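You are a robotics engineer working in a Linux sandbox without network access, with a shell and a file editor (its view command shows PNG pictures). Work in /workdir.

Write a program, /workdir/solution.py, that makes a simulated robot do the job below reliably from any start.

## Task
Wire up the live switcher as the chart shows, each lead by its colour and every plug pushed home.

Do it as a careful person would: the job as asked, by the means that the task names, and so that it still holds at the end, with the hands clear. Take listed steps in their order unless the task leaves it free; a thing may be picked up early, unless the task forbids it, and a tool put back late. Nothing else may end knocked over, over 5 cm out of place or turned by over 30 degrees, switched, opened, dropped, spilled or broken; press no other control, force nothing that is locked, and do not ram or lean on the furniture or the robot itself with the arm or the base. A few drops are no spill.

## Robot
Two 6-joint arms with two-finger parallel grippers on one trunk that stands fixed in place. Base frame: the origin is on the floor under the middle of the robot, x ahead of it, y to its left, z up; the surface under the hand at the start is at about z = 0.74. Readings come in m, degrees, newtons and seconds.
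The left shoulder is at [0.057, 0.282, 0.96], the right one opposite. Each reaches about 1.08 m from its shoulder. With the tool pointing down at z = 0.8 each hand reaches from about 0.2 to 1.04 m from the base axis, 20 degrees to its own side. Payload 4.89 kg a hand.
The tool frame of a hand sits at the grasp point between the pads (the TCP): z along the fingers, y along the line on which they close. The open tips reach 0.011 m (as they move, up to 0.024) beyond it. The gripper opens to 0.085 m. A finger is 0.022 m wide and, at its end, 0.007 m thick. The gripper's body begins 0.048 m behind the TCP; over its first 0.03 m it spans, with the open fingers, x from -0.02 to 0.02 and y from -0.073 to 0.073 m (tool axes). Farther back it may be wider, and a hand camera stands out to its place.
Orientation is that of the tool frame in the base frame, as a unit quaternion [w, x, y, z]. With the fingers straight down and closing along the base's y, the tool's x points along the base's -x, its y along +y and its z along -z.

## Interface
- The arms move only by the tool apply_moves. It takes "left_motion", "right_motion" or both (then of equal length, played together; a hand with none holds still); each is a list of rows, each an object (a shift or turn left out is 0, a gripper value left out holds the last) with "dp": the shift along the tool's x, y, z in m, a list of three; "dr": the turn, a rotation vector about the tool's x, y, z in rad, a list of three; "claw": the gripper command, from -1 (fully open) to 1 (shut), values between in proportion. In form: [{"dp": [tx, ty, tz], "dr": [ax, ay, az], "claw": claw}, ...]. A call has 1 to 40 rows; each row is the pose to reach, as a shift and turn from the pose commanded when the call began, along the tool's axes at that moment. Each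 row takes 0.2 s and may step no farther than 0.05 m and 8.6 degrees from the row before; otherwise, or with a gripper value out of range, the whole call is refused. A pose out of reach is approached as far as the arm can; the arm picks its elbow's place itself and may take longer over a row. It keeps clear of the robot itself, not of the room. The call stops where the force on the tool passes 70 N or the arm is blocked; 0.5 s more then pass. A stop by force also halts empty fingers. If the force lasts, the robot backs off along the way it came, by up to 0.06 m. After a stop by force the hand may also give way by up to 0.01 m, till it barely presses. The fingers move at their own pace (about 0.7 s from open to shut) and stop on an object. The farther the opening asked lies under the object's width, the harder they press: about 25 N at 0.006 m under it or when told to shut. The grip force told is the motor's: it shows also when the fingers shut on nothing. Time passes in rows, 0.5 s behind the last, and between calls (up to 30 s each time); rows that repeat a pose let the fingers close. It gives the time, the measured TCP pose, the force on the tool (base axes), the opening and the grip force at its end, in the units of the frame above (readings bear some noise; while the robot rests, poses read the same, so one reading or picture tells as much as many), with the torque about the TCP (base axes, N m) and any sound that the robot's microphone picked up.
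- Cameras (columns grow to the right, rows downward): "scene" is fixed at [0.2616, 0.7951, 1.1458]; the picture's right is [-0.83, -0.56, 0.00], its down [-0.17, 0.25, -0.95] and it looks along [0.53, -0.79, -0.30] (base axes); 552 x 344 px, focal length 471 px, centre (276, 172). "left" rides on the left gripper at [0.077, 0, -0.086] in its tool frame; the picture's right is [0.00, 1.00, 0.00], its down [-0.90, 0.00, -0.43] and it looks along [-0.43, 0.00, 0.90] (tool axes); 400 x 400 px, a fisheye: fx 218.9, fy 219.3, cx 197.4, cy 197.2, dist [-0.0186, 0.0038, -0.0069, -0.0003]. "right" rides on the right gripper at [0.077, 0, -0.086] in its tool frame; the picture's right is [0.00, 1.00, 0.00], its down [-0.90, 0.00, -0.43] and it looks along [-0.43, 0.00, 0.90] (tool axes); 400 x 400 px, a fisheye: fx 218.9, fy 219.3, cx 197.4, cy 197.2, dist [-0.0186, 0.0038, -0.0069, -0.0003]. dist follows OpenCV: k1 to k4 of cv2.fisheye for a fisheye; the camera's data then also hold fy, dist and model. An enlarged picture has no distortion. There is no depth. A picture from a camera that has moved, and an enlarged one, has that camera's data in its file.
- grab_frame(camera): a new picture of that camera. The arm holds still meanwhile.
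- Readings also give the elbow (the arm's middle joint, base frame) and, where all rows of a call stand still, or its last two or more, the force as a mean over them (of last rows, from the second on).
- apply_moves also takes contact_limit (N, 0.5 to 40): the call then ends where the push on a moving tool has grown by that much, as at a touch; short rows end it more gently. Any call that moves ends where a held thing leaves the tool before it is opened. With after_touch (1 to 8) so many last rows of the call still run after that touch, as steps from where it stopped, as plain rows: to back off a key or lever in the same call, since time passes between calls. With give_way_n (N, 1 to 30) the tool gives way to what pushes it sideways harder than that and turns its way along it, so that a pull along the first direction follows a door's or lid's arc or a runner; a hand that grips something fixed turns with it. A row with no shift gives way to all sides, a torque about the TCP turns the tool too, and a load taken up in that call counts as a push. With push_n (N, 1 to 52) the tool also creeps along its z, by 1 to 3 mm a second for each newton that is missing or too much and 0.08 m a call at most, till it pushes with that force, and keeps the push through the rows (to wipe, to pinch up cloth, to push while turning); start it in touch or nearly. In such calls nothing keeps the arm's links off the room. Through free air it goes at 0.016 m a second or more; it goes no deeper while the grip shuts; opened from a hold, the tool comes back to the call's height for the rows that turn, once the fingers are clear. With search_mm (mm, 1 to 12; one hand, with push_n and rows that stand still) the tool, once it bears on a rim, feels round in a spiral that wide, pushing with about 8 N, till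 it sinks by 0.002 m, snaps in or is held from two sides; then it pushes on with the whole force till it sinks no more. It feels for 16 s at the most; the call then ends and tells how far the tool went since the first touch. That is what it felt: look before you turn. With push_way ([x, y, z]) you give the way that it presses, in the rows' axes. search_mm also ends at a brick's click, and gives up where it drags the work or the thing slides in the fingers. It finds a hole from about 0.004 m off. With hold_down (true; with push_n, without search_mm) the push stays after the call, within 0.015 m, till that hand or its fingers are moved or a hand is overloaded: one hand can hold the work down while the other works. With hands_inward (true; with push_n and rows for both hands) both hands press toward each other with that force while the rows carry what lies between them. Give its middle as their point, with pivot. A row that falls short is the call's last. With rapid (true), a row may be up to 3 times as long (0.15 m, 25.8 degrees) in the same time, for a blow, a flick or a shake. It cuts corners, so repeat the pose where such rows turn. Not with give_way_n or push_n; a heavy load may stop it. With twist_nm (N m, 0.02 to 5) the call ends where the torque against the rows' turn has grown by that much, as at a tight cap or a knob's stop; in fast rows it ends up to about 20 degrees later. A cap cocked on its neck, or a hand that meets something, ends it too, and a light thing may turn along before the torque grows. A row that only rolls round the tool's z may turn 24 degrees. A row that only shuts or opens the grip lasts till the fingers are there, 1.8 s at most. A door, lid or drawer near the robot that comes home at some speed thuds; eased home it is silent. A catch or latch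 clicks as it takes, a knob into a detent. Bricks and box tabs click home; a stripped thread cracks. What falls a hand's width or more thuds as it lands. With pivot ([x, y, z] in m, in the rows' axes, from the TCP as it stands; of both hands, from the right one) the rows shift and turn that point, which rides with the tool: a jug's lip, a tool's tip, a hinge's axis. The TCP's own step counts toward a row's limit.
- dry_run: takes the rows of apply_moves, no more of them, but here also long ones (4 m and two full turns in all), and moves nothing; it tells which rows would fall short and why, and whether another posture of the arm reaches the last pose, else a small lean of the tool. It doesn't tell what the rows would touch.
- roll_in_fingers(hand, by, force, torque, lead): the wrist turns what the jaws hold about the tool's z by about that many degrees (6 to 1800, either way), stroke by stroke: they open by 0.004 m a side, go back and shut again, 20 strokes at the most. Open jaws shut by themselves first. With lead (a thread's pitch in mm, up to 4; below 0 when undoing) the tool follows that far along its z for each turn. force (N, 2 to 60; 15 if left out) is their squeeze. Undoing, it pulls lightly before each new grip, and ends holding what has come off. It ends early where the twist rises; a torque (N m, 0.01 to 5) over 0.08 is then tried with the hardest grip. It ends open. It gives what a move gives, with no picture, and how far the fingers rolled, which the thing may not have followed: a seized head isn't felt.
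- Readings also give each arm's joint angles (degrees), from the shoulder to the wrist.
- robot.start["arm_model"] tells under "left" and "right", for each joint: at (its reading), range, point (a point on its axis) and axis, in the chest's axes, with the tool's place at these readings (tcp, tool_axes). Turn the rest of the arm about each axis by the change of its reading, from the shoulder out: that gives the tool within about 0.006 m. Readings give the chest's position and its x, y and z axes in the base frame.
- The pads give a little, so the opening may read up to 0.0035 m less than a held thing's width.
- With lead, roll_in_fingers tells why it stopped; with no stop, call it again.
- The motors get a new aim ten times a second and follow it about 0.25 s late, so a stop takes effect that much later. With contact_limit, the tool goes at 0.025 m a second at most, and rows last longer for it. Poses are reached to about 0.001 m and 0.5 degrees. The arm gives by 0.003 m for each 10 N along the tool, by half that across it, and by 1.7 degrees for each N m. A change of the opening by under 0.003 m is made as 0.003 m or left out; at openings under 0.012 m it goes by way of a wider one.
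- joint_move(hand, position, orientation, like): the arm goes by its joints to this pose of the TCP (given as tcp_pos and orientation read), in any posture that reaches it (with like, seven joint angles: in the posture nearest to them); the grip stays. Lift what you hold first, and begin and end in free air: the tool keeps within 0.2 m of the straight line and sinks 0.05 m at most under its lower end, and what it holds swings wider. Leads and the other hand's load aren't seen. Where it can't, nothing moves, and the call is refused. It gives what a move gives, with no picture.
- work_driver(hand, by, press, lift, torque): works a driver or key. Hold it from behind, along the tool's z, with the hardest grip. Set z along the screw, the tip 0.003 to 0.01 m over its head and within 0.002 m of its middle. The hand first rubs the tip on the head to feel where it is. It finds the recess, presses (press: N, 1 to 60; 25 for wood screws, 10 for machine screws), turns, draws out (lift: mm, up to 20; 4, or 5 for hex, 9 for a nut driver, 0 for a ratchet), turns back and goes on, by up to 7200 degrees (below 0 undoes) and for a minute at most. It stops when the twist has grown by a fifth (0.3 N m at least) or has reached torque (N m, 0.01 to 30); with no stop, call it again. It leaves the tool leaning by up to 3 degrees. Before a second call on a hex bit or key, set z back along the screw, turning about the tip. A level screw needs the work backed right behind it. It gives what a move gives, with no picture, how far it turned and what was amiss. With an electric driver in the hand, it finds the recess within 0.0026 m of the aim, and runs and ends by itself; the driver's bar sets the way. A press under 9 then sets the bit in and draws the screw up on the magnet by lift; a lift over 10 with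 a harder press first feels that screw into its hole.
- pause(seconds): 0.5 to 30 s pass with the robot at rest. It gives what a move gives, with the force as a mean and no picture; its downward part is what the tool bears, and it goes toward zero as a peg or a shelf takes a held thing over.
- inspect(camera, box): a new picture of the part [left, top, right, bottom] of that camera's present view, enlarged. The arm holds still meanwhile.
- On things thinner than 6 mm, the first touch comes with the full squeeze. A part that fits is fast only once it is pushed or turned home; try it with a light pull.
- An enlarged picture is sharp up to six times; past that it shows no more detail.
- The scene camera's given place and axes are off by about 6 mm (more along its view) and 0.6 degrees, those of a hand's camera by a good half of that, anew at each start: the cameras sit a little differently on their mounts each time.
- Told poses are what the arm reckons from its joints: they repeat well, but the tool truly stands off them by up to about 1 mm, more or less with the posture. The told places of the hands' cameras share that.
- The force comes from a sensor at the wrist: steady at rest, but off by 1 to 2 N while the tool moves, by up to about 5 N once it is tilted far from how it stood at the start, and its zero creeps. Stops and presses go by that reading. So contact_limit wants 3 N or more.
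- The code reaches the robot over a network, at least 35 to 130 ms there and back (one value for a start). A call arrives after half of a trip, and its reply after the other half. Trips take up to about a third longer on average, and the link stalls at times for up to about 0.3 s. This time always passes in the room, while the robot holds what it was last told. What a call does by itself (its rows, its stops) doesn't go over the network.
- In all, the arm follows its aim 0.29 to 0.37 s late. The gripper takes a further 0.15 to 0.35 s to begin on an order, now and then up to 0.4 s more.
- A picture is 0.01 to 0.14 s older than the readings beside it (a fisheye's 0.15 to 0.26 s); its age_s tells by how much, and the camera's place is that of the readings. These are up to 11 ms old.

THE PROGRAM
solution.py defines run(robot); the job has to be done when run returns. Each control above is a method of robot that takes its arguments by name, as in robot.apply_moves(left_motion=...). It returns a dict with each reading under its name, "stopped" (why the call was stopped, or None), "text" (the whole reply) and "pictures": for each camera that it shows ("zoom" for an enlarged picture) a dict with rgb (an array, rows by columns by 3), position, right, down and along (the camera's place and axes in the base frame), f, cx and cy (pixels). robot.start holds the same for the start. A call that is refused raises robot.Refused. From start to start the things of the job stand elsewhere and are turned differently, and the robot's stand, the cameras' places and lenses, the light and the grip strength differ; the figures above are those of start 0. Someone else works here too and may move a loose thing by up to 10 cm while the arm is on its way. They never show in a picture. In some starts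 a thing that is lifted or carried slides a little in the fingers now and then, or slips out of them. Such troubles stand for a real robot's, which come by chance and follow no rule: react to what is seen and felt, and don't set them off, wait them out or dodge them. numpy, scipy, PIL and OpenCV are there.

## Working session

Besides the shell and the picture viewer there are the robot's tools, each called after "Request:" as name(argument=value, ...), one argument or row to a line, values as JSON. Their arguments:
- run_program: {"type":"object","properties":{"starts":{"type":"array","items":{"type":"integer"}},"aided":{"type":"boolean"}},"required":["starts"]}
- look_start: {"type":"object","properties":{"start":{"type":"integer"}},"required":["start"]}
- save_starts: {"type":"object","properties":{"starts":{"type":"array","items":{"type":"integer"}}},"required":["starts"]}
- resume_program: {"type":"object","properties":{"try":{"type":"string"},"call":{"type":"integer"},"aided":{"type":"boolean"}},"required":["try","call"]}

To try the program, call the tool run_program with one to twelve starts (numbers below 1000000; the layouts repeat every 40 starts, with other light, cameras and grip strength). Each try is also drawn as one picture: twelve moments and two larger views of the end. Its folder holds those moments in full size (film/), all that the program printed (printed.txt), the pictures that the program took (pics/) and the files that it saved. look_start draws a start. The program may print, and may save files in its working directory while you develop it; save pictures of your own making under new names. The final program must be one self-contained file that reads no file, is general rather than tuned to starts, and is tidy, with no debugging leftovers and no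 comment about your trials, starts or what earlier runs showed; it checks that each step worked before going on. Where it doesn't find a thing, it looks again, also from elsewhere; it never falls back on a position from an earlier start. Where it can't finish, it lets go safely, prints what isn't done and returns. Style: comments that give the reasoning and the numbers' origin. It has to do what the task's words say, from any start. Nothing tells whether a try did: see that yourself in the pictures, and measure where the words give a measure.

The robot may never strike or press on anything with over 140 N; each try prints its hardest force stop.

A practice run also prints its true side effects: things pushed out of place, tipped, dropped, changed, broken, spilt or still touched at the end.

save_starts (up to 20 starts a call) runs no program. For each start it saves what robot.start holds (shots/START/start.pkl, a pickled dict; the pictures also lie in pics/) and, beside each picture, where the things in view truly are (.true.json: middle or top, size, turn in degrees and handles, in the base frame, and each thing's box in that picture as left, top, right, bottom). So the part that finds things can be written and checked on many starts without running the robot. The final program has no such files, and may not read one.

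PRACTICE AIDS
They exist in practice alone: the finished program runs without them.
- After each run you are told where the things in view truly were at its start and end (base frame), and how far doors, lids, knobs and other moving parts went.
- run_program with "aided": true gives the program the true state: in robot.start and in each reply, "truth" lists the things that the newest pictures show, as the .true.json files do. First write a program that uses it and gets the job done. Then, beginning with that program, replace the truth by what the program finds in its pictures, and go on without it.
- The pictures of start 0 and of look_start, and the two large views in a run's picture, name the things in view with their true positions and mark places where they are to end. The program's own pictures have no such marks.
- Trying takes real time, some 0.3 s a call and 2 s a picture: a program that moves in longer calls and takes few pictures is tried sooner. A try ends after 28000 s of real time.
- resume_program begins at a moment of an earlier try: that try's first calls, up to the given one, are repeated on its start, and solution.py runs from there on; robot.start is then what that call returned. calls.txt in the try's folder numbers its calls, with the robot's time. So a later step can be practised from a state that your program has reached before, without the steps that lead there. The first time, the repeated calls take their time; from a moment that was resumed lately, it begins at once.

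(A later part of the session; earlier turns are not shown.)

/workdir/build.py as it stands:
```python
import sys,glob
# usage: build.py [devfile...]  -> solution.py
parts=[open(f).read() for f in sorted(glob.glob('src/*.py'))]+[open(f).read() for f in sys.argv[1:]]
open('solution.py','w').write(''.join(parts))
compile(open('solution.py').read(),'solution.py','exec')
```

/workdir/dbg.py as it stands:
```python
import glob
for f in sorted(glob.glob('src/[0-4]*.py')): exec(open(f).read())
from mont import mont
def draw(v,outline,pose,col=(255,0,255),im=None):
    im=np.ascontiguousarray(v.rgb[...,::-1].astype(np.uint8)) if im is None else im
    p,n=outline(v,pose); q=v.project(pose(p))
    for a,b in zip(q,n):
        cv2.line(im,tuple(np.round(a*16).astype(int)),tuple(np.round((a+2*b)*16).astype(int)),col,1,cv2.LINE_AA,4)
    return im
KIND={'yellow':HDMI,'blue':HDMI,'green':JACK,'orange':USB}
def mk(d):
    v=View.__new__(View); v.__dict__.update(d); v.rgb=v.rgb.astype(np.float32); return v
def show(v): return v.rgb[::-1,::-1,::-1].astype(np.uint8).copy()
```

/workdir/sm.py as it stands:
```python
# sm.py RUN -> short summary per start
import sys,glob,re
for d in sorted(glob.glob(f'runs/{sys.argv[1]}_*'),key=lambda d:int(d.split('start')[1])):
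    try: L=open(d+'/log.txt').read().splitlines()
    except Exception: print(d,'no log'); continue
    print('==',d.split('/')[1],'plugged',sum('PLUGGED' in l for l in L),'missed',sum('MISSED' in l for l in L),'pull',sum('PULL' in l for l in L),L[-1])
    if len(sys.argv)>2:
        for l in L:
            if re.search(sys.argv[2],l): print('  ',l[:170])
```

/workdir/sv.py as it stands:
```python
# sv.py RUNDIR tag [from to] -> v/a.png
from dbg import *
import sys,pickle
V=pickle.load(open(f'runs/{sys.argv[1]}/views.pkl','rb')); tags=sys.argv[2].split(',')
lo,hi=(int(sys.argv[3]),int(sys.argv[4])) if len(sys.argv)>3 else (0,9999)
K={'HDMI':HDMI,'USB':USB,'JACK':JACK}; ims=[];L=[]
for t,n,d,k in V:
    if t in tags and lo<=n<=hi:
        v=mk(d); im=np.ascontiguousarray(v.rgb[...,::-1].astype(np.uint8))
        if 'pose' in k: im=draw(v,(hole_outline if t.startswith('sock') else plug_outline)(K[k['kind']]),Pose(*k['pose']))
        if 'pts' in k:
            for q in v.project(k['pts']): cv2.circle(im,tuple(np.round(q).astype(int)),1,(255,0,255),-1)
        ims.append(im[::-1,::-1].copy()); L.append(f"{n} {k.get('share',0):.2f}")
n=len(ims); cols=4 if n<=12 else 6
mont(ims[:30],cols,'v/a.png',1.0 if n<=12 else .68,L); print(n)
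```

```bash
cd /workdir && python3 sm.py 039 'PRIED|RESEAT|TROUBLE|MISSED|STUCK|check|DRAWN|pop|PULL'
```

```text
== 039_start1 plugged 12 missed 0 pull 0 [401 t=724] cpu 47
   [74 t=96] PRIED SWITCHER MIC set() None
   [113 t=164] PRIED SWITCHER OUT set() None
   [152 t=232] PRIED SWITCHER USB set() None
   [190 t=299] PRIED SWITCHER CAM 2 set() None
   [227 t=367] PRIED RECORDER USB set() None
   [262 t=434] PRIED MICROPHONE OUT set() None
   [296 t=498] PRIED MONITOR IN set() None
   [329 t=558] PRIED CAMERA OUT set() None
   [335 t=572]   check yellow 0.97 [-2.3  0.2 -1.4] plug 0.3 face -0.5
   [335 t=572] RESEAT SWITCHER CAM 2 (0.8333 0.0588 0.7786) y0.3 p-0.5 r0.6 TRUE [0.832, 0.058, 0.778] y0 tilt94
   [348 t=603]   check yellow 0.94 [-1.6  0.5 -1.6] plug -0.8 face -0.5
   [351 t=608]   check orange 0.98 [-0.8 -2.1 -0.6] plug 3.8 face 0.0
   [354 t=611]   check orange 0.96 [-0.9  1.9 -0.3] plug -5.2 face 0.5
   [354 t=611] RESEAT SWITCHER USB (0.8351 -0.0234 0.7797) y-5.2 p1.0 r1.0 TRUE [0.834, -0.024, 0.78] y-6 tilt90
   [368 t=646]   check green 0.93 [-2.3 -0.6 -0.6] plug 1.0 face 0.0
   [368 t=646] RESEAT SWITCHER MIC (0.8334 0.1844 0.7794) y1.0 p-1.3 r-0.0 TRUE [0.842, 0.184, 0.78] y1 tilt90
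   [381 t=676]   check green 0.96 [-0.8  2.8 -1.1] plug -2.0 face -2.0
   [384 t=680]   check blue 0.96 [-2.3  1.6 -1. ] plug -4.8 face 0.0
   [384 t=680] RESEAT MONITOR IN (0.8330 -0.2683 0.7790) y-4.8 p-1.0 r0.5 TRUE [0.832, -0.268, 0.778] y-5 tilt95
   [399 t=715]   check blue 0.96 [-1.7  1.1 -1.3] plug -1.3 face -0.5
== 039_start14 plugged 13 missed 0 pull 0 [405 t=787] cpu 47
   [76 t=98] PRIED SWITCHER MIC set() None
   [111 t=162] PRIED SWITCHER USB set() None
   [148 t=230] PRIED SWITCHER OUT set() None
   [184 t=300] PRIED SWITCHER CAM 2 set() None
   [219 t=374] PRIED MICROPHONE OUT set() None
   [252 t=439] PRIED RECORDER USB set() None
   [282 t=502] PRIED MONITOR IN set() None
   [311 t=564] PRIED CAMERA OUT set() None
   [316 t=576]   check yellow 0.98 [-1.9 -0.  -1.3] plug -0.1 face 0.0
   [318 t=580]   check yellow 0.95 [-2.1  0.4 -1.5] plug -0.0 face 0.0
   [318 t=580] RESEAT CAMERA OUT (0.8832 0.2653 0.7785) y-0.0 p-1.2 r0.6 TRUE [0.883, 0.265, 0.778] y0 tilt96
   [333 t=616]   check orange 0.97 [-1.3 -1.  -0.3] plug 3.3 face 0.0
   [336 t=619]   check orange 1.00 [-0.8  2.5 -0.4] plug -5.7 face 0.0
   [336 t=619] RESEAT SWITCHER USB (0.8846 -0.1728 0.7796) y-5.7 p0.6 r0.7 TRUE [0.884, -0.173, 0.78] y-6 tilt91
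   [353 t=660]   check green 0.97 [-5.3 -0.4 -0.7] plug 1.1 face 0.0
   [353 t=660] RESEAT SWITCHER MIC (0.8802 0.0347 0.7793) y1.1 p-2.1 r0.2 TRUE [0.89, 0.034, 0.78] y1 tilt90
   [369 t=698]   check green 0.96 [-1.8  0.2 -0.6] plug 3.7 face 3.5
   [371 t=702]   check blue 0.98 [-2.7  1.6 -1. ] plug -6.5 face -1.5
   [371 t=702] RESEAT MONITOR IN (0.8691 -0.4271 0.7790) y-6.5 p-1.2 r1.3 TRUE [0.869, -0.427, 0.778] y-7 tilt95
   [390 t=746]   check blue 0.99 [-2.2  0.6 -1. ] plug -1.0 face 0.0
   [390 t=746] RESEAT SWITCHER OUT (0.8829 -0.1326 0.7790) y-1.0 p-0.6 r0.4 TRUE [0.882, -0.133, 0.779] y-1 tilt93
== 039_start26 plugged 11 missed 0 pull 0 [380 t=712] cpu 47
   [71 t=93] PRIED SWITCHER USB set() None
   [108 t=160] PRIED SWITCHER OUT set() None
   [147 t=231] PRIED SWITCHER CAM 2 set() None
   [184 t=299] PRIED SWITCHER MIC set() None
   [220 t=374] DRAWN BACK RECORDER USB (0.8130 -0.2205 0.7797) None
   [222 t=379] PRIED RECORDER USB set() None
   [257 t=446] PRIED MICROPHONE OUT set() None
   [289 t=510] PRIED MONITOR IN set() None
   [320 t=572] PRIED CAMERA OUT set() None
   [325 t=584]   check yellow 0.94 [-0.9  1.1 -1. ] plug 1.1 face 0.0
   [328 t=587]   check yellow 0.96 [-1.6  0.4 -1.6] plug -0.9 face -0.5
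   [330 t=591]   check orange 0.97 [ 0.  -4.9 -0.1] plug 5.2 face 2.5
   [333 t=595]   check orange 0.94 [-0.6  3.  -0.4] plug -6.2 face 0.0
   [333 t=595] RESEAT SWITCHER USB (0.8352 -0.1220 0.7796) y-6.2 p-0.1 r1.5 TRUE [0.833, -0.123, 0.78] y-7 tilt91
   [347 t=630]   check green 0.97 [-4.1 -0.1 -0.7] plug 0.8 face 0.0
   [347 t=630] RESEAT SWITCHER MIC (0.8318 0.0849 0.7793) y0.8 p-1.8 r0.1 TRUE [0.841, 0.084, 0.78] y1 tilt90
   [362 t=663]   check green 0.91 [ 0.6  0.6 -1.4] plug -0.5 face -0.5
   [364 t=668]   check blue 0.95 [-2.5  2.5 -1. ] plug -5.0 face 0.0
   [364 t=668] RESEAT MONITOR IN (0.8328 -0.3676 0.7790) y-5.0 p-0.9 r1.8 TRUE [0.832, -0.368, 0.778] y-6 tilt95
   [378 t=703]   check blue 0.96 [-1.7  1.2 -0.8] plug -0.7 face 0.0
== 039_start36 plugged 11 missed 0 pull 0 [423 t=805] cpu 62
   [77 t=100] PRIED SWITCHER MIC set() None
   [112 t=165] PRIED SWITCHER USB set() None
   [148 t=234] PRIED SWITCHER CAM 2 set() None
   [169 t=281] TROUBLE the right hand was stopped in row 2 (right hand): the force on the tool changed by as much as was asked
   [225 t=379] PRIED SWITCHER OUT set() None
   [258 t=446] PRIED RECORDER USB set() None
   [296 t=520] PRIED MICROPHONE OUT set() None
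   [327 t=583] PRIED MONITOR IN set() None
   [357 t=648] PRIED CAMERA OUT set() None
   [362 t=660]   check yellow 0.90 [-1.1  1.9  0.1] plug -4.6 face 0.0
   [365 t=663]   check yellow 0.95 [-0.6 -0.  -1.4] plug 1.4 face 0.5
   [368 t=667]   check orange 0.98 [-1.2 -1.2  0.6] plug 3.4 face 0.0
   [370 t=671]   check orange 0.96 [0.4 1.5 0.3] plug -5.0 face 0.0
   [374 t=679]   check green 0.99 [-4.1 -0.5 -0.6] plug 0.8 face -0.5
   [374 t=679] RESEAT SWITCHER MIC (0.8832 0.0352 0.7794) y0.8 p-1.7 r0.1 TRUE [0.89, 0.034, 0.78] y1 tilt90
   [388 t=713]   check green 0.94 [-0.5 -0.2 -0.7] plug 3.6 face 3.5
   [390 t=717]   check blue 0.97 [-2.   2.1  0.3] plug -8.8 face -4.0
   [390 t=717] RESEAT MONITOR IN (0.8794 -0.4198 0.7803) y-8.8 p-1.9 r1.1 TRUE [0.878, -0.419, 0.778] y-9 tilt95
   [407 t=761]   check blue 0.96 [-3.2  0.5  0.6] plug -1.5 face 0.0
   [407 t=761] RESEAT SWITCHER OUT (0.8843 -0.1328 0.7806) y-1.5 p-0.8 r0.3 TRUE [0.882, -0.132, 0.779] y-2 tilt92
```

```bash
cd /workdir && awk -F'[][ ]' '$2>=155 && $2<=226' runs/039_start36/log.txt | cut -c1-230
```

```text
[161 t=253] survey y 0.709 0.233 8; o 0.842 -0.396 -15; g 0.779 0.250 26; b 0.760 -0.070 -0, 0.755 -0.466 -1
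[161 t=253] CHOOSE blue SWITCHER OUT (0.7602 -0.0703 0.7456) y-0.3 p-1.1 r2.9
[168 t=280]   pinched right 3.2 above, gap 0.0209 (0.7524 -0.0745 0.7685) y179.5 p15.1 r179.9
[169 t=281]   call {'contact_limit': 6} [0.7523, -0.0741, 0.7749] [-0.6, 1.4, 9.1] stopped in row 2 (right hand): the force on the tool changed by as much as was asked; the commanded pose now l []
[169 t=281] TROUBLE the right hand was stopped in row 2 (right hand): the force on the tool changed by as much as was asked
[193 t=311] sockets MICROPHONE OUT 0.899 0.120 4; sw PHONES 0.908 -0.007 -1; sw MIC 0.904 0.035 -1; CAMERA OUT 0.910 0.271 0; sw CAM 1 0.908 -0.049 1; sw CAM 2 0.902 -0.091 0; sw OUT 0.909 -0.134 0; sw USB 0.902 -0.175 -0; MONITOR
[202 t=319] survey y 0.707 0.233 9; o 0.842 -0.396 -15; g 0.779 0.250 26; b 0.761 -0.068 2, 0.755 -0.466 -1
[202 t=319] CHOOSE blue SWITCHER OUT (0.7613 -0.0683 0.7454) y1.6 p-0.8 r3.3
[209 t=344]   pinched right 3.2 above, gap 0.0203 (0.7531 -0.0731 0.7685) y-178.4 p15.2 r-179.8
[213 t=356]   held 0.90 mid (0.8580 -0.1349 0.7843) y0.2 p-0.6 r0.1 chg [5.2 0.1 4.4] 1deg TRUE [0.856, -0.135, 0.784] y0 tilt90
[213 t=356]   socket 0.98 (0.9047 -0.1332 0.7800) y0.5 chg [-4.   1.1  0. ]
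[216 t=358]   held 0.91 mid (0.8574 -0.1332 0.7800) y0.3 p-0.5 r-0.2 chg [5.4 0.1 4.2] 1deg TRUE [0.854, -0.133, 0.78] y0 tilt89
[216 t=358]   socket 0.98 (0.9052 -0.1333 0.7800) y0.5 chg [ 0.5 -0.   0. ]
[219 t=365]   touch [-1.5  0.  -0.4]
[222 t=371]   touch [ 2.4  0.1 -0.4]
[223 t=374]   call {'push_n': 20} [0.8748, -0.1333, 0.799] [-18.6, -1.8, 0.1] None ['heard: snap']
[224 t=376]   call {'push_n': 1} [0.8747, -0.1334, 0.7987] [-4.6, 0.4, -2.9] None []
[225 t=379] PRIED SWITCHER OUT set() None
[225 t=379]   PLUGGED SWITCHER OUT (0.9035 -0.1332 0.7800) [ 8.9 -7.1 -0.9] 13.6deg
```

```bash
cd /workdir && python3 sv.py 039_start36 lying,lift,survey 160 215
```

```text
12
```

View /workdir/v/a.png

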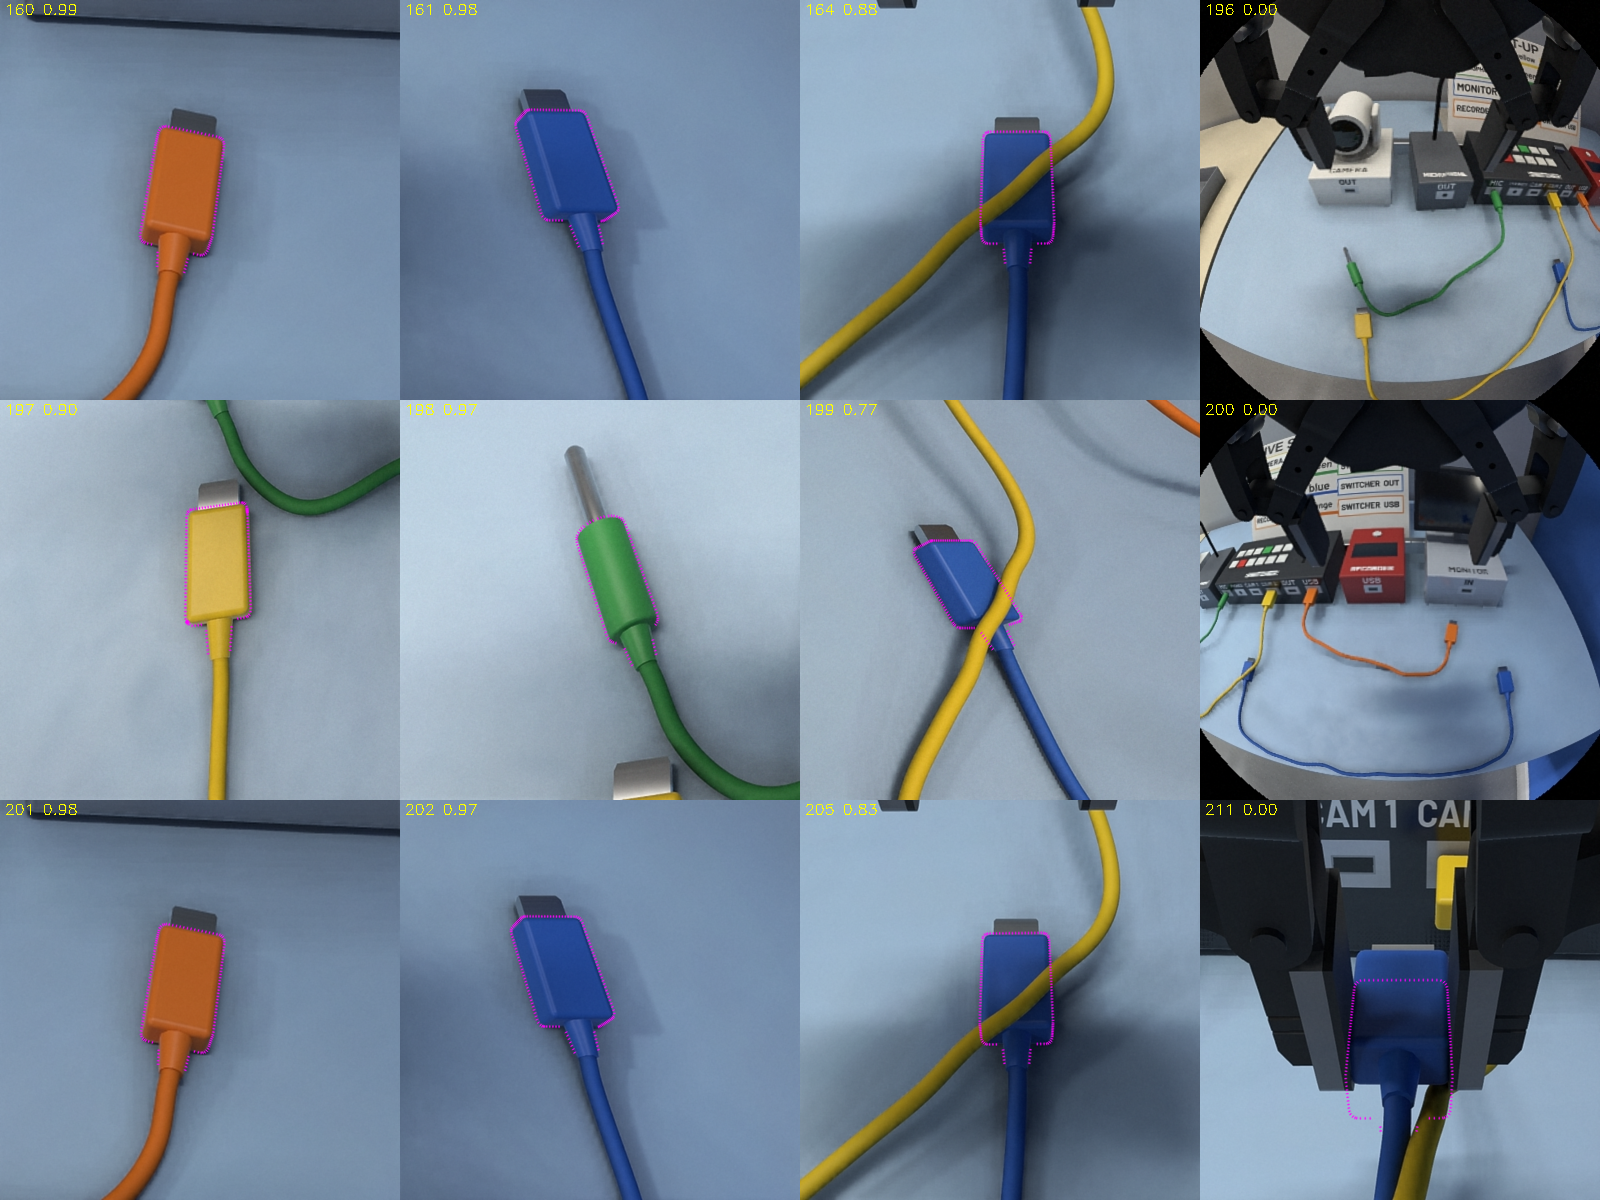

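```bash
cd /workdir && python3 build.py dev/log.py
```

```text
(no output)
```

Request:
run_program(
  starts=[43,53,65,50,56,61,55,70,71,72,73,74],
  aided=true,
)

```text
start 43: the program ran to its end; ended at 658 s after 384 calls; force stops 0; side effects: none; picture: runs/040_start43/film.png
truly, at the start (base frame, m): yellow lead middle [0.73, 0.214, 0.743]; yellow plug middle [0.862, 0.387, 0.746], turned -101.0 degrees; yellow plug middle [0.787, 0.006, 0.746], turned -99.0 degrees; green lead middle [0.713, 0.135, 0.748]; green plug middle [0.748, 0.267, 0.748], turned -65.0 degrees; green plug middle [0.817, 0.07, 0.747], turned -62.0 degrees; blue lead middle [0.65, -0.298, 0.743]; blue plug middle [0.759, -0.109, 0.746], turned -93.0 degrees; blue plug middle [0.736, -0.498, 0.746], turned -93.0 degrees; orange lead middle [0.701, -0.347, 0.743]; orange plug middle [0.735, -0.228, 0.745], turned -74.0 degrees; orange plug middle [0.794, -0.429, 0.745], turned -74.0 degrees
truly, at the end (base frame, m): yellow lead middle [0.723, 0.087, 0.757]; yellow plug middle [0.834, 0.264, 0.78], turned -90.0 degrees; yellow plug middle [0.834, -0.091, 0.78], turned -90.0 degrees; green lead middle [0.747, 0.076, 0.768]; green plug middle [0.845, 0.12, 0.78], turned -90.0 degrees; green plug middle [0.845, 0.035, 0.78], turned -90.0 degrees; blue lead middle [0.707, -0.274, 0.757]; blue plug middle [0.834, -0.133, 0.78], turned -90.0 degrees; blue plug middle [0.834, -0.42, 0.78], turned -90.0 degrees; orange lead middle [0.749, -0.223, 0.765]; orange plug middle [0.834, -0.175, 0.78], turned -91.0 degrees; orange plug middle [0.834, -0.276, 0.78], turned -90.0 degrees; desk microphone middle [0.921, 0.12, 0.872], turned -90.0 degrees; remote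 camera middle [0.92, 0.265, 0.817], turned -90.0 degrees; recorder middle [0.92, -0.275, 0.775], turned -90.0 degrees; monitor middle [0.92, -0.42, 0.842], turned -90.0 degrees
done: every plug is home

start 53: the program ran to its end; ended at 623 s after 354 calls; force stops 0; side effects: none; picture: runs/040_start53/film.png
truly, at the start (base frame, m): yellow lead middle [0.699, 0.219, 0.743]; yellow plug middle [0.796, 0.414, 0.746], turned -91.0 degrees; yellow plug middle [0.798, 0.025, 0.746], turned -91.0 degrees; green lead middle [0.701, 0.136, 0.745]; green plug middle [0.674, 0.256, 0.748], turned -44.0 degrees; green plug middle [0.827, 0.142, 0.747], turned -32.0 degrees; blue lead middle [0.678, -0.228, 0.743]; blue plug middle [0.784, -0.038, 0.746], turned -93.0 degrees; blue plug middle [0.766, -0.428, 0.746], turned -93.0 degrees; orange lead middle [0.702, -0.245, 0.743]; orange plug middle [0.777, -0.147, 0.745], turned -95.0 degrees; orange plug middle [0.758, -0.356, 0.745], turned -95.0 degrees
truly, at the end (base frame, m): yellow lead middle [0.723, 0.137, 0.758]; yellow plug middle [0.835, 0.315, 0.78], turned -90.0 degrees; yellow plug middle [0.834, -0.041, 0.78], turned -90.0 degrees; green lead middle [0.748, 0.131, 0.767]; green plug middle [0.845, 0.18, 0.78], turned -90.0 degrees; green plug middle [0.845, 0.084, 0.78], turned -90.0 degrees; blue lead middle [0.698, -0.219, 0.758]; blue plug middle [0.834, -0.083, 0.78], turned -90.0 degrees; blue plug middle [0.818, -0.37, 0.78], turned -94.0 degrees; orange lead middle [0.748, -0.173, 0.768]; orange plug middle [0.834, -0.125, 0.78], turned -91.0 degrees; orange plug middle [0.834, -0.225, 0.78], turned -90.0 degrees; monitor middle [0.904, -0.375, 0.842], turned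 -94.0 degrees; desk microphone middle [0.921, 0.18, 0.872], turned -90.0 degrees; remote camera middle [0.921, 0.315, 0.817], turned -90.0 degrees; recorder middle [0.92, -0.225, 0.775], turned -90.0 degrees
done: every plug is home

start 65: the program ran to its end; ended at 600 s after 348 calls; force stops 0; side effects: none; picture: runs/040_start65/film.png
truly, at the start (base frame, m): yellow lead middle [0.692, 0.289, 0.743]; yellow plug middle [0.809, 0.473, 0.746], turned -96.0 degrees; yellow plug middle [0.771, 0.085, 0.746], turned -96.0 degrees; green lead middle [0.694, 0.232, 0.743]; green plug middle [0.772, 0.336, 0.747], turned -91.0 degrees; green plug middle [0.769, 0.126, 0.747], turned -91.0 degrees; blue lead middle [0.691, -0.165, 0.744]; blue plug middle [0.774, 0.026, 0.746], turned -93.0 degrees; blue plug middle [0.796, -0.361, 0.746], turned -90.0 degrees; orange lead middle [0.684, -0.106, 0.744]; orange plug middle [0.784, -0.033, 0.745], turned -112.0 degrees; orange plug middle [0.707, -0.226, 0.746], turned -111.0 degrees; remote camera middle [0.918, 0.375, 0.817], turned -87.0 degrees; desk microphone middle [0.895, 0.221, 0.872], turned -91.0 degrees
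truly, at the end (base frame, m): yellow lead middle [0.723, 0.187, 0.758]; yellow plug middle [0.832, 0.371, 0.78], turned -87.0 degrees; yellow plug middle [0.834, 0.009, 0.78], turned -90.0 degrees; green lead middle [0.741, 0.173, 0.771]; green plug middle [0.833, 0.223, 0.78], turned -90.0 degrees; green plug middle [0.845, 0.135, 0.78], turned -89.0 degrees; blue lead middle [0.715, -0.198, 0.758]; blue plug middle [0.834, -0.033, 0.78], turned -90.0 degrees; blue plug middle [0.834, -0.32, 0.78], turned -90.0 degrees; orange lead middle [0.749, -0.12, 0.767]; orange plug middle [0.834, -0.075, 0.78], turned -91.0 degrees; orange plug middle [0.834, -0.175, 0.78], turned -90.0 degrees; desk microphone middle [0.909, 0.222, 0.872], turned -90.0 degrees; recorder middle [0.92, -0.175, 0.775], turned -90.0 degrees; monitor middle [0.92, -0.32, 0.842], turned -90.0 degrees; remote camera middle [0.918, 0.375, 0.817], turned -87.0 degrees
done: every plug is home

start 50: the program ran to its end; ended at 621 s after 369 calls; force stops 0; side effects: none; picture: runs/040_start50/film.png
truly, at the start (base frame, m): yellow lead middle [0.684, 0.255, 0.744]; yellow plug middle [0.835, 0.426, 0.746], turned -100.0 degrees; yellow plug middle [0.764, 0.042, 0.746], turned -100.0 degrees; green lead middle [0.658, 0.192, 0.743]; green plug middle [0.716, 0.309, 0.747], turned -80.0 degrees; green plug middle [0.751, 0.102, 0.747], turned -80.0 degrees; blue lead middle [0.659, -0.275, 0.744]; blue plug middle [0.768, -0.083, 0.747], turned -92.0 degrees; blue plug middle [0.748, -0.472, 0.746], turned -92.0 degrees; orange lead middle [0.704, -0.113, 0.743]; orange plug middle [0.801, -0.036, 0.745], turned -109.0 degrees; orange plug middle [0.732, -0.234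, 0.745], turned -109.0 degrees; recorder middle [0.885, -0.218, 0.775], turned -91.0 degrees; monitor middle [0.919, -0.37, 0.842], turned -90.0 degrees; desk microphone middle [0.911, 0.181, 0.872], turned -94.0 degrees; remote camera middle [0.92, 0.315, 0.817], turned -90.0 degrees
truly, at the end (base frame, m): yellow lead middle [0.71, 0.135, 0.756]; yellow plug middle [0.835, 0.315, 0.78], turned -90.0 degrees; yellow plug middle [0.834, -0.042, 0.78], turned -90.0 degrees; green lead middle [0.747, 0.136, 0.771]; green plug middle [0.843, 0.184, 0.78], turned -94.0 degrees; green plug middle [0.845, 0.084, 0.78], turned -90.0 degrees; blue lead middle [0.707, -0.225, 0.757]; blue plug middle [0.834, -0.083, 0.78], turned -90.0 degrees; blue plug middle [0.834, -0.37, 0.78], turned -90.0 degrees; orange lead middle [0.734, -0.158, 0.769]; orange plug middle [0.834, -0.125, 0.78], turned -91.0 degrees; orange plug middle [0.804, -0.215, 0.78], turned -91.0 degrees; recorder middle [0.89, -0.218, 0.775], turned -92.0 degrees; desk microphone middle [0.918, 0.179, 0.872], turned -94.0 degrees; remote camera middle [0.921, 0.315, 0.817], turned -90.0 degrees; monitor middle [0.92, -0.37, 0.842], turned -90.0 degrees
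once more, as the left hand was stopped in row 16 (left hand): the held thing left t
done: every plug is home

start 56: the program ran to its end; ended at 571 s after 336 calls; force stops 0; side effects: none; picture: runs/040_start56/film.png
truly, at the start (base frame, m): yellow lead middle [0.694, 0.244, 0.744]; yellow plug middle [0.814, 0.427, 0.746], turned -97.0 degrees; yellow plug middle [0.766, 0.04, 0.746], turned -96.0 degrees; green lead middle [0.642, 0.218, 0.746]; green plug middle [0.71, 0.323, 0.748], turned -90.0 degrees; green plug middle [0.73, 0.127, 0.747], turned -81.0 degrees; blue lead middle [0.676, -0.221, 0.743]; blue plug middle [0.763, -0.022, 0.746], turned -87.0 degrees; blue plug middle [0.781, -0.412, 0.746], turned -88.0 degrees; orange lead middle [0.665, -0.236, 0.747]; orange plug middle [0.708, -0.132, 0.746], turned -86.0 degrees; orange plug middle [0.756, -0.298, 0.745], turned -58.0 degrees
truly, at the end (base frame, m): yellow lead middle [0.732, 0.146, 0.759]; yellow plug middle [0.833, 0.322, 0.78], turned -91.0 degrees; yellow plug middle [0.834, -0.041, 0.78], turned -90.0 degrees; green lead middle [0.75, 0.128, 0.762]; green plug middle [0.845, 0.18, 0.78], turned -90.0 degrees; green plug middle [0.845, 0.085, 0.78], turned -89.0 degrees; blue lead middle [0.707, -0.224, 0.758]; blue plug middle [0.834, -0.083, 0.78], turned -90.0 degrees; blue plug middle [0.833, -0.37, 0.78], turned -90.0 degrees; orange lead middle [0.736, -0.163, 0.769]; orange plug middle [0.834, -0.125, 0.78], turned -91.0 degrees; orange plug middle [0.809, -0.22, 0.78], turned -90.0 degrees; recorder middle [0.895, -0.223, 0.775], turned -92.0 degrees; desk microphone middle [0.921, 0.18, 0.872], turned -90.0 degrees; remote camera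 middle [0.919, 0.321, 0.817], turned -91.0 degrees; monitor middle [0.919, -0.37, 0.842], turned -90.0 degrees
done: every plug is home

start 61: the program ran to its end; ended at 586 s after 335 calls; force stops 0; side effects: none; picture: runs/040_start61/film.png
truly, at the start (base frame, m): yellow lead middle [0.61, 0.119, 0.743]; yellow plug middle [0.705, 0.316, 0.746], turned -89.0 degrees; yellow plug middle [0.713, -0.074, 0.746], turned -89.0 degrees; green lead middle [0.663, 0.137, 0.743]; green plug middle [0.74, 0.242, 0.747], turned -90.0 degrees; green plug middle [0.738, 0.032, 0.747], turned -90.0 degrees; blue lead middle [0.681, -0.291, 0.744]; blue plug middle [0.78, -0.083, 0.746], turned -92.0 degrees; blue plug middle [0.762, -0.472, 0.746], turned -93.0 degrees; orange lead middle [0.686, -0.252, 0.744]; orange plug middle [0.789, -0.185, 0.745], turned -115.0 degrees; orange plug middle [0.704, -0.374, 0.746], turned -113.0 degrees; remote camera middle [0.92, 0.265, 0.817], turned -90.0 degrees; desk microphone middle [0.92, 0.13, 0.872], turned -90.0 degrees
truly, at the end (base frame, m): yellow lead middle [0.723, 0.087, 0.758]; yellow plug middle [0.834, 0.265, 0.78], turned -90.0 degrees; yellow plug middle [0.834, -0.091, 0.78], turned -90.0 degrees; green lead middle [0.747, 0.081, 0.77]; green plug middle [0.845, 0.13, 0.78], turned -90.0 degrees; green plug middle [0.845, 0.035, 0.78], turned -89.0 degrees; blue lead middle [0.712, -0.31, 0.758]; blue plug middle [0.834, -0.133, 0.78], turned -90.0 degrees; blue plug middle [0.819, -0.422, 0.78], turned -91.0 degrees; orange lead middle [0.749, -0.221, 0.765]; orange plug middle [0.834, -0.175, 0.78], turned -91.0 degrees; orange plug middle [0.834, -0.275, 0.78],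 turned -89.0 degrees; monitor middle [0.905, -0.424, 0.842], turned -91.0 degrees; desk microphone middle [0.92, 0.13, 0.872], turned -90.0 degrees; remote camera middle [0.92, 0.265, 0.817], turned -90.0 degrees; recorder middle [0.92, -0.275, 0.775], turned -90.0 degrees
done: every plug is home

start 55: the program ran to its end; ended at 543 s after 334 calls; force stops 0; side effects: none; picture: runs/040_start55/film.png
truly, at the start (base frame, m): yellow lead middle [0.621, 0.191, 0.743]; yellow plug middle [0.757, 0.361, 0.746], turned -102.0 degrees; yellow plug middle [0.677, -0.02, 0.746], turned -102.0 degrees; green lead middle [0.67, 0.18, 0.743]; green plug middle [0.753, 0.28, 0.747], turned -93.0 degrees; green plug middle [0.741, 0.071, 0.747], turned -93.0 degrees; blue lead middle [0.653, -0.214, 0.743]; blue plug middle [0.783, -0.023, 0.746], turned -94.0 degrees; blue plug middle [0.754, -0.412, 0.746], turned -94.0 degrees; orange lead middle [0.67, -0.182, 0.743]; orange plug middle [0.765, -0.103, 0.745], turned -108.0 degrees; orange plug middle [0.7, -0.302, 0.745], turned -108.0 degrees; recorder middle [0.906, -0.216, 0.775], turned -90.0 degrees; remote camera middle [0.92, 0.315, 0.817], turned -90.0 degrees; monitor middle [0.917, -0.375, 0.842], turned -93.0 degrees; desk microphone middle [0.92, 0.18, 0.872], turned -90.0 degrees
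truly, at the end (base frame, m): yellow lead middle [0.723, 0.137, 0.757]; yellow plug middle [0.834, 0.315, 0.78], turned -90.0 degrees; yellow plug middle [0.834, -0.041, 0.78], turned -90.0 degrees; green lead middle [0.747, 0.131, 0.771]; green plug middle [0.845, 0.18, 0.78], turned -90.0 degrees; green plug middle [0.845, 0.084, 0.78], turned -89.0 degrees; blue lead middle [0.696, -0.228, 0.758]; blue plug middle [0.834, -0.083, 0.78], turned -90.0 degrees; blue plug middle [0.831, -0.37, 0.78], turned -93.0 degrees; orange lead middle [0.744, -0.165, 0.768]; orange plug middle [0.834, -0.125, 0.78], turned -91.0 degrees; orange plug middle [0.827, -0.216, 0.78], turned -90.0 degrees; desk microphone middle [0.921, 0.179, 0.872], turned -90.0 degrees; recorder middle [0.913, -0.216, 0.775], turned -90.0 degrees; remote camera middle [0.92, 0.315, 0.817], turned -90.0 degrees; monitor middle [0.917, -0.375, 0.842], turned -93.0 degrees
done: every plug is home

start 70: the program ran to its end; ended at 562 s after 338 calls; force stops 0; side effects: none; picture: runs/040_start70/film.png
truly, at the start (base frame, m): yellow lead middle [0.641, 0.168, 0.743]; yellow plug middle [0.687, 0.381, 0.746], turned -75.0 degrees; yellow plug middle [0.786, 0.004, 0.746], turned -75.0 degrees; green lead middle [0.688, 0.18, 0.743]; green plug middle [0.788, 0.263, 0.747], turned -105.0 degrees; green plug middle [0.736, 0.059, 0.747], turned -105.0 degrees; blue lead middle [0.581, -0.219, 0.737]; blue plug middle [0.64, -0.009, 0.746], turned -79.0 degrees; blue plug middle [0.713, -0.392, 0.746], turned -79.0 degrees; orange lead middle [0.705, -0.294, 0.747]; orange plug middle [0.755, -0.183, 0.745], turned -81.0 degrees; orange plug middle [0.786, -0.391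, 0.745], turned -81.0 degrees; desk microphone middle [0.911, 0.181, 0.872], turned -94.0 degrees; remote camera middle [0.92, 0.315, 0.817], turned -90.0 degrees; switcher middle [0.919, -0.02, 0.78], turned -90.0 degrees
truly, at the end (base frame, m): yellow lead middle [0.723, 0.136, 0.757]; yellow plug middle [0.834, 0.314, 0.78], turned -90.0 degrees; yellow plug middle [0.834, -0.041, 0.78], turned -90.0 degrees; green lead middle [0.747, 0.134, 0.772]; green plug middle [0.843, 0.182, 0.78], turned -93.0 degrees; green plug middle [0.845, 0.084, 0.78], turned -89.0 degrees; blue lead middle [0.701, -0.223, 0.758]; blue plug middle [0.834, -0.083, 0.78], turned -90.0 degrees; blue plug middle [0.821, -0.373, 0.78], turned -91.0 degrees; orange lead middle [0.749, -0.169, 0.775]; orange plug middle [0.834, -0.125, 0.78], turned -91.0 degrees; orange plug middle [0.834, -0.226, 0.78], turned -90.0 degrees; monitor middle [0.907, -0.375, 0.842], turned -91.0 degrees; desk microphone middle [0.919, 0.179, 0.872], turned -92.0 degrees; remote camera middle [0.92, 0.314, 0.817], turned -90.0 degrees; recorder middle [0.92, -0.225, 0.775], turned -90.0 degrees
done: every plug is home

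start 71: the program ran to its end; ended at 595 s after 339 calls; force stops 0; side effects: none; picture: runs/040_start71/film.png
truly, at the start (base frame, m): yellow lead middle [0.733, 0.206, 0.743]; yellow plug middle [0.83, 0.402, 0.746], turned -90.0 degrees; yellow plug middle [0.833, 0.012, 0.746], turned -90.0 degrees; green lead middle [0.747, 0.154, 0.743]; green plug middle [0.815, 0.265, 0.747], turned -86.0 degrees; green plug middle [0.831, 0.055, 0.747], turned -86.0 degrees; blue lead middle [0.66, -0.252, 0.742]; blue plug middle [0.813, -0.097, 0.746], turned -108.0 degrees; blue plug middle [0.692, -0.468, 0.746], turned -108.0 degrees; orange lead middle [0.694, -0.305, 0.743]; orange plug middle [0.751, -0.195, 0.745], turned -85.0 degrees; orange plug middle [0.769, -0.404, 0.745], turned -85.0 degrees; remote camera middle [0.969, 0.265, 0.817], turned -90.0 degrees; desk microphone middle [0.944, 0.126, 0.872], turned -92.0 degrees; monitor middle [0.969, -0.42, 0.842], turned -90.0 degrees
truly, at the end (base frame, m): yellow lead middle [0.773, 0.087, 0.757]; yellow plug middle [0.883, 0.265, 0.78], turned -90.0 degrees; yellow plug middle [0.884, -0.091, 0.78], turned -90.0 degrees; green lead middle [0.788, 0.075, 0.77]; green plug middle [0.874, 0.127, 0.78], turned -92.0 degrees; green plug middle [0.895, 0.034, 0.78], turned -89.0 degrees; blue lead middle [0.757, -0.275, 0.758]; blue plug middle [0.884, -0.133, 0.78], turned -90.0 degrees; blue plug middle [0.883, -0.42, 0.78], turned -90.0 degrees; orange lead middle [0.799, -0.223, 0.767]; orange plug middle [0.884, -0.175, 0.78], turned -91.0 degrees; orange plug middle [0.884, -0.275, 0.78], turned -90.0 degrees; desk microphone middle [0.95, 0.125, 0.872], turned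 -92.0 degrees; remote camera middle [0.969, 0.265, 0.817], turned -90.0 degrees; recorder middle [0.97, -0.275, 0.775], turned -90.0 degrees; monitor middle [0.969, -0.42, 0.842], turned -90.0 degrees
done: every plug is home

start 72: the program ran to its end; ended at 668 s after 361 calls; force stops 0; side effects: none; picture: runs/040_start72/film.png
truly, at the start (base frame, m): yellow lead middle [0.62, 0.063, 0.707]; yellow plug middle [0.682, 0.269, 0.751], turned -68.0 degrees; yellow plug middle [0.731, -0.119, 0.75], turned -94.0 degrees; green lead middle [0.727, 0.219, 0.743]; green plug middle [0.828, 0.3, 0.747], turned -105.0 degrees; green plug middle [0.774, 0.098, 0.747], turned -105.0 degrees; blue lead middle [0.677, -0.194, 0.743]; blue plug middle [0.797, -0.015, 0.746], turned -99.0 degrees; blue plug middle [0.747, -0.402, 0.746], turned -98.0 degrees; orange lead middle [0.767, -0.245, 0.743]; orange plug middle [0.833, -0.14, 0.745], turned -90.0 degrees; orange plug middle [0.833, -0.35, 0.745], turned -90.0 degrees; monitor middle [0.96, -0.379, 0.842], turned -96.0 degrees; recorder middle [0.963, -0.223, 0.775], turned -91.0 degrees
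truly, at the end (base frame, m): yellow lead middle [0.773, 0.137, 0.757]; yellow plug middle [0.885, 0.315, 0.78], turned -90.0 degrees; yellow plug middle [0.884, -0.041, 0.78], turned -90.0 degrees; green lead middle [0.797, 0.131, 0.769]; green plug middle [0.895, 0.18, 0.78], turned -90.0 degrees; green plug middle [0.895, 0.085, 0.78], turned -90.0 degrees; blue lead middle [0.752, -0.218, 0.758]; blue plug middle [0.884, -0.083, 0.78], turned -90.0 degrees; blue plug middle [0.876, -0.369, 0.78], turned -96.0 degrees; orange lead middle [0.796, -0.171, 0.768]; orange plug middle [0.884, -0.125, 0.78], turned -91.0 degrees; orange plug middle [0.88, -0.222, 0.78], turned -87.0 degrees; desk microphone middle [0.971, 0.18, 0.872], turned -90.0 degrees; remote camera middle [0.971, 0.315, 0.817], turned -90.0 degrees; recorder middle [0.966, -0.223, 0.775], turned -91.0 degrees; monitor middle [0.961, -0.379, 0.842], turned -96.0 degrees
done: every plug is home

start 73: the program ran to its end; ended at 605 s after 349 calls; force stops 0; side effects: none; picture: runs/040_start73/film.png
truly, at the start (base frame, m): yellow lead middle [0.654, 0.201, 0.744]; yellow plug middle [0.759, 0.393, 0.746], turned -89.0 degrees; yellow plug middle [0.755, 0.004, 0.746], turned -93.0 degrees; green lead middle [0.653, 0.201, 0.744]; green plug middle [0.761, 0.283, 0.747], turned -102.0 degrees; green plug middle [0.695, 0.085, 0.747], turned -102.0 degrees; blue lead middle [0.607, -0.228, 0.743]; blue plug middle [0.681, -0.023, 0.746], turned -83.0 degrees; blue plug middle [0.727, -0.411, 0.746], turned -83.0 degrees; orange lead middle [0.648, -0.259, 0.743]; orange plug middle [0.706, -0.15, 0.745], turned -86.0 degrees; orange plug middle [0.721,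 -0.359, 0.745], turned -86.0 degrees
truly, at the end (base frame, m): yellow lead middle [0.727, 0.14, 0.759]; yellow plug middle [0.832, 0.321, 0.78], turned -89.0 degrees; yellow plug middle [0.834, -0.041, 0.78], turned -90.0 degrees; green lead middle [0.74, 0.121, 0.762]; green plug middle [0.828, 0.17, 0.78], turned -83.0 degrees; green plug middle [0.845, 0.085, 0.78], turned -89.0 degrees; blue lead middle [0.707, -0.224, 0.758]; blue plug middle [0.834, -0.083, 0.78], turned -90.0 degrees; blue plug middle [0.834, -0.37, 0.78], turned -90.0 degrees; orange lead middle [0.746, -0.167, 0.768]; orange plug middle [0.834, -0.125, 0.78], turned -91.0 degrees; orange plug middle [0.83, -0.217, 0.78], turned -89.0 degrees; desk microphone middle [0.903, 0.18, 0.872], turned -83.0 degrees; recorder middle [0.916, -0.217, 0.775], turned -90.0 degrees; remote camera middle [0.918, 0.323, 0.817], turned -89.0 degrees; monitor middle [0.92, -0.37, 0.842], turned -90.0 degrees
done: every plug is home

start 74: the program ran to its end; ended at 552 s after 316 calls; force stops 0; side effects: none; picture: runs/040_start74/film.png
truly, at the start (base frame, m): yellow lead middle [0.684, 0.246, 0.743]; yellow plug middle [0.793, 0.435, 0.746], turned -93.0 degrees; yellow plug middle [0.771, 0.046, 0.746], turned -93.0 degrees; green lead middle [0.69, 0.182, 0.743]; green plug middle [0.753, 0.296, 0.747], turned -83.0 degrees; green plug middle [0.779, 0.088, 0.747], turned -83.0 degrees; blue lead middle [0.624, -0.237, 0.743]; blue plug middle [0.661, -0.022, 0.746], turned -73.0 degrees; blue plug middle [0.774, -0.395, 0.746], turned -73.0 degrees; orange lead middle [0.662, -0.203, 0.743]; orange plug middle [0.729, -0.098, 0.745], turned -90.0 degrees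; orange plug middle [0.728, -0.308, 0.745], turned -90.0 degrees; remote camera middle [0.92, 0.315, 0.817], turned -90.0 degrees; desk microphone middle [0.91, 0.172, 0.872], turned -92.0 degrees
truly, at the end (base frame, m): yellow lead middle [0.724, 0.137, 0.757]; yellow plug middle [0.834, 0.315, 0.78], turned -90.0 degrees; yellow plug middle [0.834, -0.042, 0.78], turned -90.0 degrees; green lead middle [0.747, 0.127, 0.77]; green plug middle [0.845, 0.171, 0.78], turned -91.0 degrees; green plug middle [0.845, 0.084, 0.78], turned -90.0 degrees; blue lead middle [0.707, -0.225, 0.758]; blue plug middle [0.834, -0.083, 0.78], turned -90.0 degrees; blue plug middle [0.833, -0.37, 0.78], turned -90.0 degrees; orange lead middle [0.744, -0.168, 0.768]; orange plug middle [0.834, -0.125, 0.78], turned -91.0 degrees; orange plug middle [0.826, -0.22, 0.78], turned -88.0 degrees; recorder middle [0.912, -0.218, 0.775], turned -89.0 degrees; desk microphone middle [0.92, 0.17, 0.872], turned -90.0 degrees; remote camera middle [0.92, 0.315, 0.817], turned -90.0 degrees; monitor middle [0.919, -0.37, 0.842], turned -90.0 degrees
done: every plug is home
```

```bash
cd /workdir && python3 sm.py 040 'SET ASIDE|PULL|TROUBLE|MISSED|STUCK|COVERED|RESEAT|DRAWN|pop|left t'; grep -n -B8 -A14 'TROUBLE' runs/040_start50/log.txt | cut -c1-220
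```

```text
== 040_start43 plugged 9 missed 0 pull 2 [384 t=658] cpu 38
   [161 t=221] PULL CLEAR {}
   [307 t=495] PULL CLEAR {}
   [361 t=604] RESEAT SWITCHER MIC (0.8355 0.0360 0.7801) y0.9 p-0.6 r-0.1 TRUE [0.845, 0.034, 0.78] y1 tilt90
== 040_start50 plugged 8 missed 0 pull 0 [369 t=621] cpu 33
   [233 t=369] SET ASIDE
   [234 t=375]   call {'contact_limit': 6} [0.7592, 0.1916, 0.8297] [0.8, 1.6, -0.7] stopped in row 16 (left hand): the held thing left the tool; the commanded pose is now t
   [234 t=375] TROUBLE the left hand was stopped in row 16 (left hand): the held thing left the tool
== 040_start53 plugged 8 missed 0 pull 1 [354 t=623] cpu 36
   [54 t=47] PULL CLEAR {}
== 040_start55 plugged 8 missed 0 pull 0 [334 t=542] cpu 32
== 040_start56 plugged 8 missed 0 pull 0 [336 t=570] cpu 31
== 040_start61 plugged 8 missed 0 pull 0 [335 t=586] cpu 29
== 040_start65 plugged 8 missed 0 pull 0 [348 t=600] cpu 32
   [227 t=359] SET ASIDE
== 040_start70 plugged 8 missed 0 pull 0 [338 t=562] cpu 29
== 040_start71 plugged 8 missed 0 pull 0 [339 t=595] cpu 31
== 040_start72 plugged 9 missed 0 pull 0 [361 t=668] cpu 35
   [165 t=259] SET ASIDE
   [339 t=612] RESEAT SWITCHER MIC (0.8859 0.0856 0.7794) y0.7 p-1.2 r-0.0 TRUE [0.895, 0.085, 0.78] y0 tilt90
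== 040_start73 plugged 8 missed 0 pull 0 [349 t=605] cpu 33
   [130 t=189] SET ASIDE
== 040_start74 plugged 8 missed 0 pull 0 [316 t=552] cpu 29
58-[211 t=334]   touch [ 2.1  0.1 -0.6]
59-[212 t=337]   call {'push_n': 20} [0.7994, -0.2154, 0.8028] [-11.7, -0.6, 1.2] None ['heard: snap']
60-[212 t=337]   PLUGGED RECORDER USB (0.8205 -0.2157 0.7800) [15.2  0.4 -0.4] 0.6deg
61-[223 t=350] survey y 0.808 0.395 15; g 0.713 0.306 42; b 0.754 -0.477 -8
62-[223 t=350] CHOOSE green MICROPHONE OUT (0.7126 0.3057 0.7460) y41.5 p-0.7 r-0.0
63-[230 t=366]   pinched left 6.7 above, gap 0.0137 (0.7060 0.3019 0.7720) y-138.6 p15.1 r-180.0
64-[233 t=369] SET ASIDE
65-[234 t=375]   call {'contact_limit': 6} [0.7592, 0.1916, 0.8297] [0.8, 1.6, -0.7] stopped in row 16 (left hand): the held thing left the tool; the commanded pose is now the measured one ['stopped in row 16 (left hand)
66:[234 t=375] TROUBLE the left hand was stopped in row 16 (left hand): the held thing left the tool
67-[253 t=399] sockets sw PHONES 0.850 0.043 -1; sw CAM 1 0.849 0.001 -1; MICROPHONE OUT 0.842 0.185 -4; sw MIC 0.852 0.085 -1; CAMERA OUT 0.849 0.315 -1; sw OUT 0.851 -0.083 0; sw CAM 2 0.851 -0.041 -0; RECORDER USB 0.8
68-[261 t=405] survey y 0.790 0.372 17; g 0.774 0.322 32; b 0.753 -0.477 -9
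69-[261 t=405] CHOOSE green MICROPHONE OUT (0.7743 0.3224 0.7461) y32.0 p-1.3 r0.0
70-[268 t=421]   pinched left 1.5 above, gap 0.0139 (0.7669 0.3190 0.7668) y-148.2 p15.1 r179.9
71-[273 t=434]   held 0.95 mid (0.7747 0.1907 0.7808) y-4.3 p-0.4 r-0.3 chg [-1.5  0.2  0.5] 1deg TRUE [0.775, 0.191, 0.782] y-4 tilt88
72-[273 t=434]   socket 1.00 (0.8388 0.1851 0.7800) y-4.5 chg [-3.1 -0.3 -0. ]
73-[275 t=435]   held 0.93 mid (0.7805 0.1899 0.7799) y-4.5 p-0.3 r0.1 chg [-1.4  0.2  0.5] 1deg TRUE [0.781, 0.19, 0.781] y-4 tilt88
74-[275 t=435]   socket 1.00 (0.8391 0.1852 0.7800) y-4.5 chg [ 0.2  0.  -0. ]
75-[278 t=442]   touch [ 2.  -0.1 -0.2]
76-[281 t=448]   touch [ 3.4  0.1 -0. ]
77-[282 t=450]   call {'push_n': 20} [0.8108, 0.1868, 0.8005] [-10.8, 2.9, 1.5] None []
78-[283 t=453]   call {'push_n': 26} [0.8278, 0.1855, 0.8001] [-11.6, 2.9, 0.3] None ['heard: snap']
79-[283 t=453]   PLUGGED MICROPHONE OUT (0.8496 0.1841 0.7800) [39.1 -0.3 -0.5] 0.4deg
80-[293 t=467] survey y 0.790 0.372 17; b 0.753 -0.477 -8
```

```bash
cd /workdir && python3 sv.py 040_start50 lying,lift,survey 214 262
```

```text
12
```

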